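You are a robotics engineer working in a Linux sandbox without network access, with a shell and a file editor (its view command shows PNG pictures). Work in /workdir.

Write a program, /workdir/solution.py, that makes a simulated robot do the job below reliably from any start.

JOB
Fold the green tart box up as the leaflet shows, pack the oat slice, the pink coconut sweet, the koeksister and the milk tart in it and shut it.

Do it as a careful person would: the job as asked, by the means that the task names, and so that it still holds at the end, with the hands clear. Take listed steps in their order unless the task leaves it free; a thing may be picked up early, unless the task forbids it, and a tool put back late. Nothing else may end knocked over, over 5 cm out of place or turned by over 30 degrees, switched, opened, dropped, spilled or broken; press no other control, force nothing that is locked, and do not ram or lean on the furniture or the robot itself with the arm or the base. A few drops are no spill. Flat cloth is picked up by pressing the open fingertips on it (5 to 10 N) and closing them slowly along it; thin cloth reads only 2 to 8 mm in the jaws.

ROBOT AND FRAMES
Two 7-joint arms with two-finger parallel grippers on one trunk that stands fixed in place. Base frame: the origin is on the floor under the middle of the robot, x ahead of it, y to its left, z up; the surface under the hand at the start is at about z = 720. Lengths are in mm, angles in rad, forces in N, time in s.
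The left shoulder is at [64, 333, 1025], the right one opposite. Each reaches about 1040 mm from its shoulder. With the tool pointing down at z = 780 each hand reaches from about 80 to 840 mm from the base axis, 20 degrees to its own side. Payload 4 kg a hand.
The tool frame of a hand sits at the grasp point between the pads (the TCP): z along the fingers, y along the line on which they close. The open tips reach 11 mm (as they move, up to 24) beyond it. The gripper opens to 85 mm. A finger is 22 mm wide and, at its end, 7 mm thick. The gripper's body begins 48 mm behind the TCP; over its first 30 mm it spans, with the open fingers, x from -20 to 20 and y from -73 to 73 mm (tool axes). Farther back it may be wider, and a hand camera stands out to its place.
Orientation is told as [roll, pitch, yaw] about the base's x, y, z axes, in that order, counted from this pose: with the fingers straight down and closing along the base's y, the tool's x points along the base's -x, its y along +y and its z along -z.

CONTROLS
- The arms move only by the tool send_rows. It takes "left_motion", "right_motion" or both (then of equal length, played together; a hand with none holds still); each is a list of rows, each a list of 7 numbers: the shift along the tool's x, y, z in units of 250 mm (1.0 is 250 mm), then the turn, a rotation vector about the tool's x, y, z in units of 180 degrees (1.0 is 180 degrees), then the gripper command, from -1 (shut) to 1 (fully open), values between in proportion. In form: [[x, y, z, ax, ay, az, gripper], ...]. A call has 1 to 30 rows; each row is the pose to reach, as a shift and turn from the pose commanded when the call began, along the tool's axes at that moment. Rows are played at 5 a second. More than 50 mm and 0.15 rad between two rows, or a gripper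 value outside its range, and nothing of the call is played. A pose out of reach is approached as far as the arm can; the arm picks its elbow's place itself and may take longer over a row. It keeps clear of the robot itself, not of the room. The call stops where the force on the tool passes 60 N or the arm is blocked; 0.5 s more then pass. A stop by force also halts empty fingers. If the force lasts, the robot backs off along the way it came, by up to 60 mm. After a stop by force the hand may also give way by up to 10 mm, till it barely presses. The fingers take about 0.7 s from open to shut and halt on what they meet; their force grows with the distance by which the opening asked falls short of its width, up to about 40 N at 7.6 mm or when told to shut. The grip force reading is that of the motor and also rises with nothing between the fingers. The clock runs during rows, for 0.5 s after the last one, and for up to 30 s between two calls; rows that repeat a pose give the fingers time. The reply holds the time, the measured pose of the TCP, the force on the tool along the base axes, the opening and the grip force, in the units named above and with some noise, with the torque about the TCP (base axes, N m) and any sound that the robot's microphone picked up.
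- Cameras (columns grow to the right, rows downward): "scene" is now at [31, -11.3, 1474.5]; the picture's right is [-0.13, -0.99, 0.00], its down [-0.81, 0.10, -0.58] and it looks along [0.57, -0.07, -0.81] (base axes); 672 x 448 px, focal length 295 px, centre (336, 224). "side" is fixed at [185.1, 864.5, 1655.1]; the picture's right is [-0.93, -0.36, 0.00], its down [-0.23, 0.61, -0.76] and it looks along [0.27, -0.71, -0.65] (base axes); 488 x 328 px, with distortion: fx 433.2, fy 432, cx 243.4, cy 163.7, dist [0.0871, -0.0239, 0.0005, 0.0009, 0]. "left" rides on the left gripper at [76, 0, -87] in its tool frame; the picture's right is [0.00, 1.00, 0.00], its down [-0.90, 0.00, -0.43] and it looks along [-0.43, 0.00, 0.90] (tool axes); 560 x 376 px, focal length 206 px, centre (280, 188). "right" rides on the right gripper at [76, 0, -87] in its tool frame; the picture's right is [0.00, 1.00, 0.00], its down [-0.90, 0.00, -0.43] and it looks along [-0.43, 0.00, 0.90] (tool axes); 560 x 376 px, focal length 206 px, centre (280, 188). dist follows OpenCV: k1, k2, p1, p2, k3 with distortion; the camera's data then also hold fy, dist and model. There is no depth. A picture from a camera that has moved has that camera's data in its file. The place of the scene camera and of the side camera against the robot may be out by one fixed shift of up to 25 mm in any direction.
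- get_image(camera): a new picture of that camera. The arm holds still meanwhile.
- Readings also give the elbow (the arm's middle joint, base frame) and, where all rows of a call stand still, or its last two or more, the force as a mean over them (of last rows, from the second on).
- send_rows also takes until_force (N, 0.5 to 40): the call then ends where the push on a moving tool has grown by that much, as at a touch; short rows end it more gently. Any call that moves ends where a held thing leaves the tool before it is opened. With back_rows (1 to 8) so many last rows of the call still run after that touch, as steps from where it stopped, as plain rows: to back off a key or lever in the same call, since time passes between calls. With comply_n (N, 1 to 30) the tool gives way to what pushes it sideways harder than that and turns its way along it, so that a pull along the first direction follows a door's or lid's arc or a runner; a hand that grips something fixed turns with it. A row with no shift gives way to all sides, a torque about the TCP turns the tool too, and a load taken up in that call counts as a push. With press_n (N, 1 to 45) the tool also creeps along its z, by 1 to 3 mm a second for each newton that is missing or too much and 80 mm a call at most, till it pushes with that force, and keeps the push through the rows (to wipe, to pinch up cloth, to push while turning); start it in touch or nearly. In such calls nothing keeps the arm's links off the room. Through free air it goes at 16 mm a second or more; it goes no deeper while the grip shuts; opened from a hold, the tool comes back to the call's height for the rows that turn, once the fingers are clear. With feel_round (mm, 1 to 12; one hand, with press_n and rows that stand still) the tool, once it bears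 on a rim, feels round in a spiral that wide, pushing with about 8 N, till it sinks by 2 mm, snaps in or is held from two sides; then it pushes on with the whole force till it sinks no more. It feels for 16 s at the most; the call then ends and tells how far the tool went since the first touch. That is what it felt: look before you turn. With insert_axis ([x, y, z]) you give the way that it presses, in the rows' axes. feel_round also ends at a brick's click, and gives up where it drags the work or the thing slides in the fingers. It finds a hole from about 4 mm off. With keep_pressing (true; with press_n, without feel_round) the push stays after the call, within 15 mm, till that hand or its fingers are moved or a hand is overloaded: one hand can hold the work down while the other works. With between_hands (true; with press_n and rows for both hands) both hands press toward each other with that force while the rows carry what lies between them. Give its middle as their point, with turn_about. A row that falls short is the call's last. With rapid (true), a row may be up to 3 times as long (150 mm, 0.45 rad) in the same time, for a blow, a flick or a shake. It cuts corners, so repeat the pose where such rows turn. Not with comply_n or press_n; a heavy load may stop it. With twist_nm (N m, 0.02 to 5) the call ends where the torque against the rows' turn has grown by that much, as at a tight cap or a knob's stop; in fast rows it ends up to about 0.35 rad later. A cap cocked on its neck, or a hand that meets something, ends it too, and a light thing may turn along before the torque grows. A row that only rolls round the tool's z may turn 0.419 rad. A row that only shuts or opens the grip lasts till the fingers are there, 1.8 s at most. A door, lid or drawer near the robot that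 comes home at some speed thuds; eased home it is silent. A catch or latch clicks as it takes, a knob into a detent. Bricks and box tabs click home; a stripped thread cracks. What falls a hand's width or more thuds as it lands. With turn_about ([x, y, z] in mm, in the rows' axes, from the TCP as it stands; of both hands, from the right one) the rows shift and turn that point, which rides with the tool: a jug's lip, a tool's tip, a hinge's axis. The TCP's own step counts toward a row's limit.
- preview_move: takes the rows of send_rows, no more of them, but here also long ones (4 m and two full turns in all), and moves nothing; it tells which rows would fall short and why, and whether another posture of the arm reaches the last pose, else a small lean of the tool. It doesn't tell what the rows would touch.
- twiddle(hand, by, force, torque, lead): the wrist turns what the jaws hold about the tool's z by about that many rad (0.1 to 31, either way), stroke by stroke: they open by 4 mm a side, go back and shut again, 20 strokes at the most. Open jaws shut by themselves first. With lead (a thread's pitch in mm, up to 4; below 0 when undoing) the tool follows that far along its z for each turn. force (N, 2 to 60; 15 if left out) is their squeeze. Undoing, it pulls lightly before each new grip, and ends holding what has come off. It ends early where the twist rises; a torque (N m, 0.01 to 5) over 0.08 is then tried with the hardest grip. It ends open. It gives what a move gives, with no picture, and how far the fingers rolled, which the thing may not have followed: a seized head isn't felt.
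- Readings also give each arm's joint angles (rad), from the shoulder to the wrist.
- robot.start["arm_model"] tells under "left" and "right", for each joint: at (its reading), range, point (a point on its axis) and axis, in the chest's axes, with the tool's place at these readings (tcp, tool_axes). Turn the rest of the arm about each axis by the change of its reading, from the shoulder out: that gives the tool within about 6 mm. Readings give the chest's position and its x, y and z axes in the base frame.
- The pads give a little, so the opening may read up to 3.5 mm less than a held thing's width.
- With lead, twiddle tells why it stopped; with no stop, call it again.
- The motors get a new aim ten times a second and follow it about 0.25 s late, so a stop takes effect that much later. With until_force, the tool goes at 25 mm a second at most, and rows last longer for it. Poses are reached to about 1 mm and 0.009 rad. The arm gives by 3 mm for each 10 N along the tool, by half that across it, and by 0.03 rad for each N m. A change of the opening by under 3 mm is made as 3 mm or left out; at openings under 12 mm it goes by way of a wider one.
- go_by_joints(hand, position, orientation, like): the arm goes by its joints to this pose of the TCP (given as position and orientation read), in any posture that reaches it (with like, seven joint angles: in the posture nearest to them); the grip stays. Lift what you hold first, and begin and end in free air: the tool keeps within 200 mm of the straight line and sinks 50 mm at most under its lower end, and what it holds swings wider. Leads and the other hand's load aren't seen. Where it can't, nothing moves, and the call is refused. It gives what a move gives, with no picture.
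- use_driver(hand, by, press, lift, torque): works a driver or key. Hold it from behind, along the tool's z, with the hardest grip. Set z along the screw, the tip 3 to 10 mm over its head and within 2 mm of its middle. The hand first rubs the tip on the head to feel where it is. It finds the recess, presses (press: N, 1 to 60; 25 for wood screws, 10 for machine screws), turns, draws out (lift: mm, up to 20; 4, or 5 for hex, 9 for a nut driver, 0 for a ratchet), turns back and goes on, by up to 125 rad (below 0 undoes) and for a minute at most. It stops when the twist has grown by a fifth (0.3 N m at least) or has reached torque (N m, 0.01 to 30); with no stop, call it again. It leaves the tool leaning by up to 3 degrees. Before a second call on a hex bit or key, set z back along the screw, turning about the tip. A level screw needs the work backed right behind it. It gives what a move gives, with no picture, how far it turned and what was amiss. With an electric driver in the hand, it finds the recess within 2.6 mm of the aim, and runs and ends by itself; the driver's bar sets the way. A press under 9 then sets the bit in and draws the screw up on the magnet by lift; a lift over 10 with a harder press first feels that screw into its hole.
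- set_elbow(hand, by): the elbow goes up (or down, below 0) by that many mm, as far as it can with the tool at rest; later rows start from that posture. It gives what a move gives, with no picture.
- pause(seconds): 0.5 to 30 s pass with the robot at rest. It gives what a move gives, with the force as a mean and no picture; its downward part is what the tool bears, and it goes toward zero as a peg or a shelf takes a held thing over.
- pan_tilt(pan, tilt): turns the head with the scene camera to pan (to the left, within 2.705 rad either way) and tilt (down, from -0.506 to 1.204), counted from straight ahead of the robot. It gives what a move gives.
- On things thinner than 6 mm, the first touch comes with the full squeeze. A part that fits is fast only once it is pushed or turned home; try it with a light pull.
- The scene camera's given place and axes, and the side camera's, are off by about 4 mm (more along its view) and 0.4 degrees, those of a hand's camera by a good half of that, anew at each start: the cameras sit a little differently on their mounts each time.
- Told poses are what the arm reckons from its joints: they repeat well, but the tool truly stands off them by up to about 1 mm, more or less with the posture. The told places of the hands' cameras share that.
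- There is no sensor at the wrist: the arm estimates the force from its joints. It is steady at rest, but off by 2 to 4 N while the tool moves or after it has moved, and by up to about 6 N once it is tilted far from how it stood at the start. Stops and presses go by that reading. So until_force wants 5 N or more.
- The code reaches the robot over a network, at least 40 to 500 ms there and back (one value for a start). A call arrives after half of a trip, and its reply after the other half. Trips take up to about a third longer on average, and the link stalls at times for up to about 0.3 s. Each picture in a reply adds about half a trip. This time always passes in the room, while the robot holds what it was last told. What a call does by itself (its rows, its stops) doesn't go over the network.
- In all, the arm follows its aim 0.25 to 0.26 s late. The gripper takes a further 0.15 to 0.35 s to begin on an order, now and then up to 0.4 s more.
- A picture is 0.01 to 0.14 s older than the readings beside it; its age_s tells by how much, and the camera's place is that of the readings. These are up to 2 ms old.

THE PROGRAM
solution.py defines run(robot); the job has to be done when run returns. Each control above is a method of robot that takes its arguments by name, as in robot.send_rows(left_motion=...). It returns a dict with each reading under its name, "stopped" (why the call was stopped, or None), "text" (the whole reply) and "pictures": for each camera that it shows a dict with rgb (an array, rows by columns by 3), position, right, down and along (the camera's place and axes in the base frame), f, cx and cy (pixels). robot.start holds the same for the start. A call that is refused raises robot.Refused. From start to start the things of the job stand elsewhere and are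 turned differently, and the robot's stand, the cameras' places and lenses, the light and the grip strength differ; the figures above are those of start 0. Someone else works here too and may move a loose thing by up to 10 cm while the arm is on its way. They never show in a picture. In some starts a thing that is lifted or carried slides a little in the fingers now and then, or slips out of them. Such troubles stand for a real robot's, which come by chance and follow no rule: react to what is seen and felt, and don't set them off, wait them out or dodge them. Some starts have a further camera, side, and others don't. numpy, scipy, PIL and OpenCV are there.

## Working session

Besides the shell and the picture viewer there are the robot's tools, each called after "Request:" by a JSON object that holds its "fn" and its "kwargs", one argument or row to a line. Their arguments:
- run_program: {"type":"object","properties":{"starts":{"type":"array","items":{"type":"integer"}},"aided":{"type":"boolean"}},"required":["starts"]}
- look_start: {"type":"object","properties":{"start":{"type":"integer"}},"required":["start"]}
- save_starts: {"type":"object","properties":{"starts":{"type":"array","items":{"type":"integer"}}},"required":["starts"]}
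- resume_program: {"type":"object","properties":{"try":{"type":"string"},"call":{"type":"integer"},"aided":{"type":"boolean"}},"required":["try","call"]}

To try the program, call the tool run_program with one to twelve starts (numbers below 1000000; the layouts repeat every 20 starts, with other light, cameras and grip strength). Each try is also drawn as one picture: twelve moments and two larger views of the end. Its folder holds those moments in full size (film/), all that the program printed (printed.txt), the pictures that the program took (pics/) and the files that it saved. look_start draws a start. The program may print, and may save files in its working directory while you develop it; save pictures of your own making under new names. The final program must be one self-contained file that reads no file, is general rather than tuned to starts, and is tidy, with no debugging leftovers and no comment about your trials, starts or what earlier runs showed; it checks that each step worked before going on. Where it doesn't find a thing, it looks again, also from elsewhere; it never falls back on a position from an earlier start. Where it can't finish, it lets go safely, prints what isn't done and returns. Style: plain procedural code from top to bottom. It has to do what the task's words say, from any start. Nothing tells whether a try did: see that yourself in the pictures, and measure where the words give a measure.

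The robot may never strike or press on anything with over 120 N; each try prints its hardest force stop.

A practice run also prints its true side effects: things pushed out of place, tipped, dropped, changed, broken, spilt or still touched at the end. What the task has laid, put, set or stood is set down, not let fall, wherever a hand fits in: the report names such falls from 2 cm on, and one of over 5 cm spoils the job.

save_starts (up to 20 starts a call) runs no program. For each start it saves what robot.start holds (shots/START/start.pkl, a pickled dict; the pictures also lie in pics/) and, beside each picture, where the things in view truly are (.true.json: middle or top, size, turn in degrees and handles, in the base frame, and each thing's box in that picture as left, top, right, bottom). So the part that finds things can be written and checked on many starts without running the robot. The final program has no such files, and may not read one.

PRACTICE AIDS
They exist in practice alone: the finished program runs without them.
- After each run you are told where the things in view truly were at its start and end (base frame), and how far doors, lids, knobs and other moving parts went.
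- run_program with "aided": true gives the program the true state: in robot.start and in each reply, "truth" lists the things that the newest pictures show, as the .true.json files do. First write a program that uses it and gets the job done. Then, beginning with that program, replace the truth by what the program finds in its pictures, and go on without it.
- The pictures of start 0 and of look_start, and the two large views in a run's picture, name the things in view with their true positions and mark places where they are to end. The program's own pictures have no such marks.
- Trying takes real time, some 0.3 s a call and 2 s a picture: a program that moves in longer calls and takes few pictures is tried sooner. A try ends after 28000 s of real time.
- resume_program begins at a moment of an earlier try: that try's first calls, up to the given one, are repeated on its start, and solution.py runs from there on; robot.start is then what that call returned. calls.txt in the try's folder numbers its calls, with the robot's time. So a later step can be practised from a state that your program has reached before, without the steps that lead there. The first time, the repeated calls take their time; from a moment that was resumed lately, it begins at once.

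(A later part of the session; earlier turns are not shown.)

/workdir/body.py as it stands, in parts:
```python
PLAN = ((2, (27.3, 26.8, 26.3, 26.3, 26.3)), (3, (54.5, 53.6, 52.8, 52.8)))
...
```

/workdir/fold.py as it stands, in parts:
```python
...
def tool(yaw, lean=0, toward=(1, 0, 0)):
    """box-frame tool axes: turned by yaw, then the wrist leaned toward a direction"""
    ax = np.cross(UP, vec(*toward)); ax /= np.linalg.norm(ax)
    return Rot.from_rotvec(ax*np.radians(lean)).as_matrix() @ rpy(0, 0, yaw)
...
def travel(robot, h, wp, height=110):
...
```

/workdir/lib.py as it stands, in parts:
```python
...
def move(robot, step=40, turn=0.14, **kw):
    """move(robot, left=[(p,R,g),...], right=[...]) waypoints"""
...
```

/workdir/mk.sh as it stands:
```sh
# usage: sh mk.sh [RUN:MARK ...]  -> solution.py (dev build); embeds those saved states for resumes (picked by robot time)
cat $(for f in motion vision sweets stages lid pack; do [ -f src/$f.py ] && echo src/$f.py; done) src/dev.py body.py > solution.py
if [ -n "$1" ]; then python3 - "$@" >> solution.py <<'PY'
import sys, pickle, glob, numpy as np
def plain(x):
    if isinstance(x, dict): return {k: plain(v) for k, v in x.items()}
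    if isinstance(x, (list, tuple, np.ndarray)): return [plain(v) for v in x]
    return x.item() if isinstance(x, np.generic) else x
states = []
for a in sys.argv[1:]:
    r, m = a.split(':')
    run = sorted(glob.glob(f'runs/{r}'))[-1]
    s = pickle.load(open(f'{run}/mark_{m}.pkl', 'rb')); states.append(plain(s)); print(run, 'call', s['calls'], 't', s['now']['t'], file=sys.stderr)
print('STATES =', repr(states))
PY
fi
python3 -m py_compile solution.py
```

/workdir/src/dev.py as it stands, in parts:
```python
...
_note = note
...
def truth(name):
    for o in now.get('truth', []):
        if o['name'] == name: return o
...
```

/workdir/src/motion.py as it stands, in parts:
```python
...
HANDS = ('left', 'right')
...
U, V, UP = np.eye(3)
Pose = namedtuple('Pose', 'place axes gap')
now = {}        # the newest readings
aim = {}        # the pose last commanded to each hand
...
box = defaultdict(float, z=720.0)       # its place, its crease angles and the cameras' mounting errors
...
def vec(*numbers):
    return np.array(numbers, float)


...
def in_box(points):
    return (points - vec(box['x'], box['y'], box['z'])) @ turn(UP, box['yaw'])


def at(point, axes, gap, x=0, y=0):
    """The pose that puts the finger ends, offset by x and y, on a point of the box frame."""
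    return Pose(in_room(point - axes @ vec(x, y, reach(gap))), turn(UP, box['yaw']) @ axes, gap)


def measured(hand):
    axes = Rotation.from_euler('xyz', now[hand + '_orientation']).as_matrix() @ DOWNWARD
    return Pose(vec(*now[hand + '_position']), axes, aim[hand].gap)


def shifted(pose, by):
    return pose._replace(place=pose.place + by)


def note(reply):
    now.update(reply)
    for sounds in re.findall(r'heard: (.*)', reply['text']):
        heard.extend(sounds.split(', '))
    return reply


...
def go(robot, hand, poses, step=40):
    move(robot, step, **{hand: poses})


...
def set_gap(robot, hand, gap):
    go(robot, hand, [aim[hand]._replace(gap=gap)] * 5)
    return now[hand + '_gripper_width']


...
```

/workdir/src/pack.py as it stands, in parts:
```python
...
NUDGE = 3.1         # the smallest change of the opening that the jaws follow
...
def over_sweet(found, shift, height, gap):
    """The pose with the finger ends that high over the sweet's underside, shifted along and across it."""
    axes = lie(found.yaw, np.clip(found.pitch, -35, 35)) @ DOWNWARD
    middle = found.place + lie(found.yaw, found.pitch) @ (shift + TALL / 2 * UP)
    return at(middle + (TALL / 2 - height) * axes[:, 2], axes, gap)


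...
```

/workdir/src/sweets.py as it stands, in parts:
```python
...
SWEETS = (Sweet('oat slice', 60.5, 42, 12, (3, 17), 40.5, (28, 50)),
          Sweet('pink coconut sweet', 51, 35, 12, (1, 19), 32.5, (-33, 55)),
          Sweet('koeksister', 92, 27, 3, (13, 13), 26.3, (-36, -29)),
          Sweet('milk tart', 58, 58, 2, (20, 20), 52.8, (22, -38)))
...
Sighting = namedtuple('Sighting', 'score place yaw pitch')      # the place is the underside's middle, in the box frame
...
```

Request:
{"fn": "resume_program", "kwargs": {
  "try": "073_start15",
  "call": 358,
  "aided": true
}}

```text
start 15: the program ran to its end; ended at 1133 s after 84 calls; force stops 0; side effects: koeksister broken; koeksister was let fall 2 cm into its place; picture: runs/078_start15/film.png
truly, at the start (base frame, mm): green tart box middle [600.0, -29.0, 721.0], turned 0.0 degrees; oat slice middle [562.0, -351.0, 739.0], turned -89.0 degrees; green tart box inside top [600.0, -27.0, 723.0], turned 0.0 degrees; pink coconut sweet middle [496.0, -358.0, 740.0], turned -77.0 degrees; koeksister middle [625.0, -344.0, 740.0], turned -80.0 degrees; milk tart middle [695.0, -337.0, 740.0], turned -84.0 degrees; green tart box left side middle [483.0, -29.0, 721.0], turned to 0.0 degrees (shut 90.0, open 0.0); cake board middle [598.0, -347.0, 725.0], turned -84.0 degrees; green tart box left back ear middle [483.0, 93.0, 721.0], turned to 0.0 degrees (shut 90.0, open 0.0); green tart box left front ear middle [483.0, -151.0, 721.0], turned to -0.0 degrees (shut 90.0, open 0.0); green tart box inner wall middle [600.0, -208.0, 721.0], turned to 0.0 degrees (shut 90.0, open 0.0); green tart box left lid wing middle [493.0, 214.0, 721.0], turned to 0.0 degrees (shut 90.0,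 open 0.0); green tart box wall top middle [600.0, -180.0, 721.0], turned to -0.0 degrees (shut 90.0, open 0.0); green tart box back wall middle [600.0, 93.0, 721.0], turned to -0.0 degrees (shut 90.0, open 0.0); green tart box front wall middle [600.0, -151.0, 721.0], turned to -0.0 degrees (shut 90.0, open 0.0); green tart box lid middle [600.0, 210.0, 721.0], turned to 0.0 degrees (shut 90.0, open 0.0)
truly, at the end (base frame, mm): green tart box middle [600.0, -28.0, 721.0], turned 0.0 degrees; oat slice middle [626.0, 22.0, 732.0], turned -89.0 degrees; green tart box inside top [600.0, -26.0, 723.0], turned 0.0 degrees; pink coconut sweet middle [565.0, 27.0, 733.0], turned -90.0 degrees; koeksister middle [562.0, -145.0, 760.0], turned -90.0 degrees; milk tart middle [695.0, -337.0, 740.0], turned -84.0 degrees; green tart box front wall middle [600.0, -124.0, 747.0], turned to 89.5 degrees (shut 90.0, open 0.0); green tart box wall top middle [600.0, -121.0, 773.0], turned to 86.4 degrees (shut 90.0, open 0.0); green tart box inner wall middle [600.0, -117.0, 748.0], turned to 92.8 degrees (shut 90.0, open 0.0); green tart box lid flap middle [600.0, 199.0, 925.0], turned to 65.8 degrees (shut 90.0, open 0.0); green tart box left side middle [509.0, -28.0, 747.0], turned to 90.1 degrees (shut 90.0, open 0.0); green tart box right side middle [692.0, -27.0, 747.0], turned to 89.1 degrees (shut 90.0, open 0.0); cake board middle [598.0, -347.0, 725.0], turned -84.0 degrees; green tart box lid middle [600.0, 159.0, 831.0], turned to 14.4 degrees (shut 90.0, open 0.0); green tart box left back ear middle [537.0, 67.0, 747.0], turned to 87.2 degrees (shut 90.0, open 0.0); green tart box left lid wing middle [513.0, 144.0, 845.0], turned to 90.3 degrees (shut 90.0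, open 0.0)
truly, parts that move: green tart box left side turns from 90 (shut) to 0 (open) degrees: 0 at the start, 0 to 90.1 on the way, 90.1 at the end; green tart box left back ear turns from 90 (shut) to 0 (open) degrees: 0 at the start, 0 to 87.3 on the way, 87.2 at the end; green tart box left front ear turns from 90 (shut) to 0 (open) degrees: -0 at the start, -0 to -0 on the way, -0 at the end; green tart box inner wall turns from 90 (shut) to 0 (open) degrees: 0 at the start, 0 to 92.8 on the way, 92.8 at the end; green tart box left lid wing turns from 90 (shut) to 0 (open) degrees: 0 at the start, 0 to 90.3 on the way, 90.3 at the end; green tart box wall top turns from 90 (shut) to 0 (open) degrees: -0 at the start, -0 to 86.4 on the way, 86.4 at the end; green tart box back wall turns from 90 (shut) to 0 (open) degrees: -0 at the start, -0 to -0 on the way, -0 at the end; green tart box front wall turns from 90 (shut) to 0 (open) degrees: -0 at the start, -0 to 89.5 on the way, 89.5 at the end
25.6 a L24 w25.7 f0.0>w25.7 f0.4 |  w25.7 f0.2>w25.7 f0.1 |  w25.7 f0.2>w25.7 f0.1
25.6 b  w25.7 f0.3>w25.7 f0.1 |  w25.7 f0.9>w25.7 f0.1 |  w25.7 f0.3>w25.7 f0.3
25.6 c  w25.7 f0.2>w25.7 f0.2 |  w25.7 f0.1>w25.7 f0.1 |  w25.7 f0.1>w25.7 f0.5
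25.6 d  w25.7 f0.4>w25.7 f0.3 |  w25.7 f0.1>w25.7 f0.2 |  w25.7 f0.3>w25.7 f0.4
26.3 a  w26.5 f0.1>w26.5 f0.0 |  w26.5 f0.0>w26.5 f0.0 |  w26.5 f0.0>w26.5 f0.1
26.3 b  w25.9 f0.0>w25.9 f0.1 |  w25.9 f0.1>w25.9 f0.0 |  w25.9 f0.1>w25.9 f0.1
26.3 c  w26.7 f0.1>w26.7 f0.0 |  w26.7 f0.1>w26.7 f0.1 |  w26.5 f0.1>w26.5 f0.0
26.3 d  w26.5 f0.0>w26.5 f0.1 |  w26.5 f0.1>w26.5 f0.1 |  w26.5 f0.0>w26.5 f0.1
```

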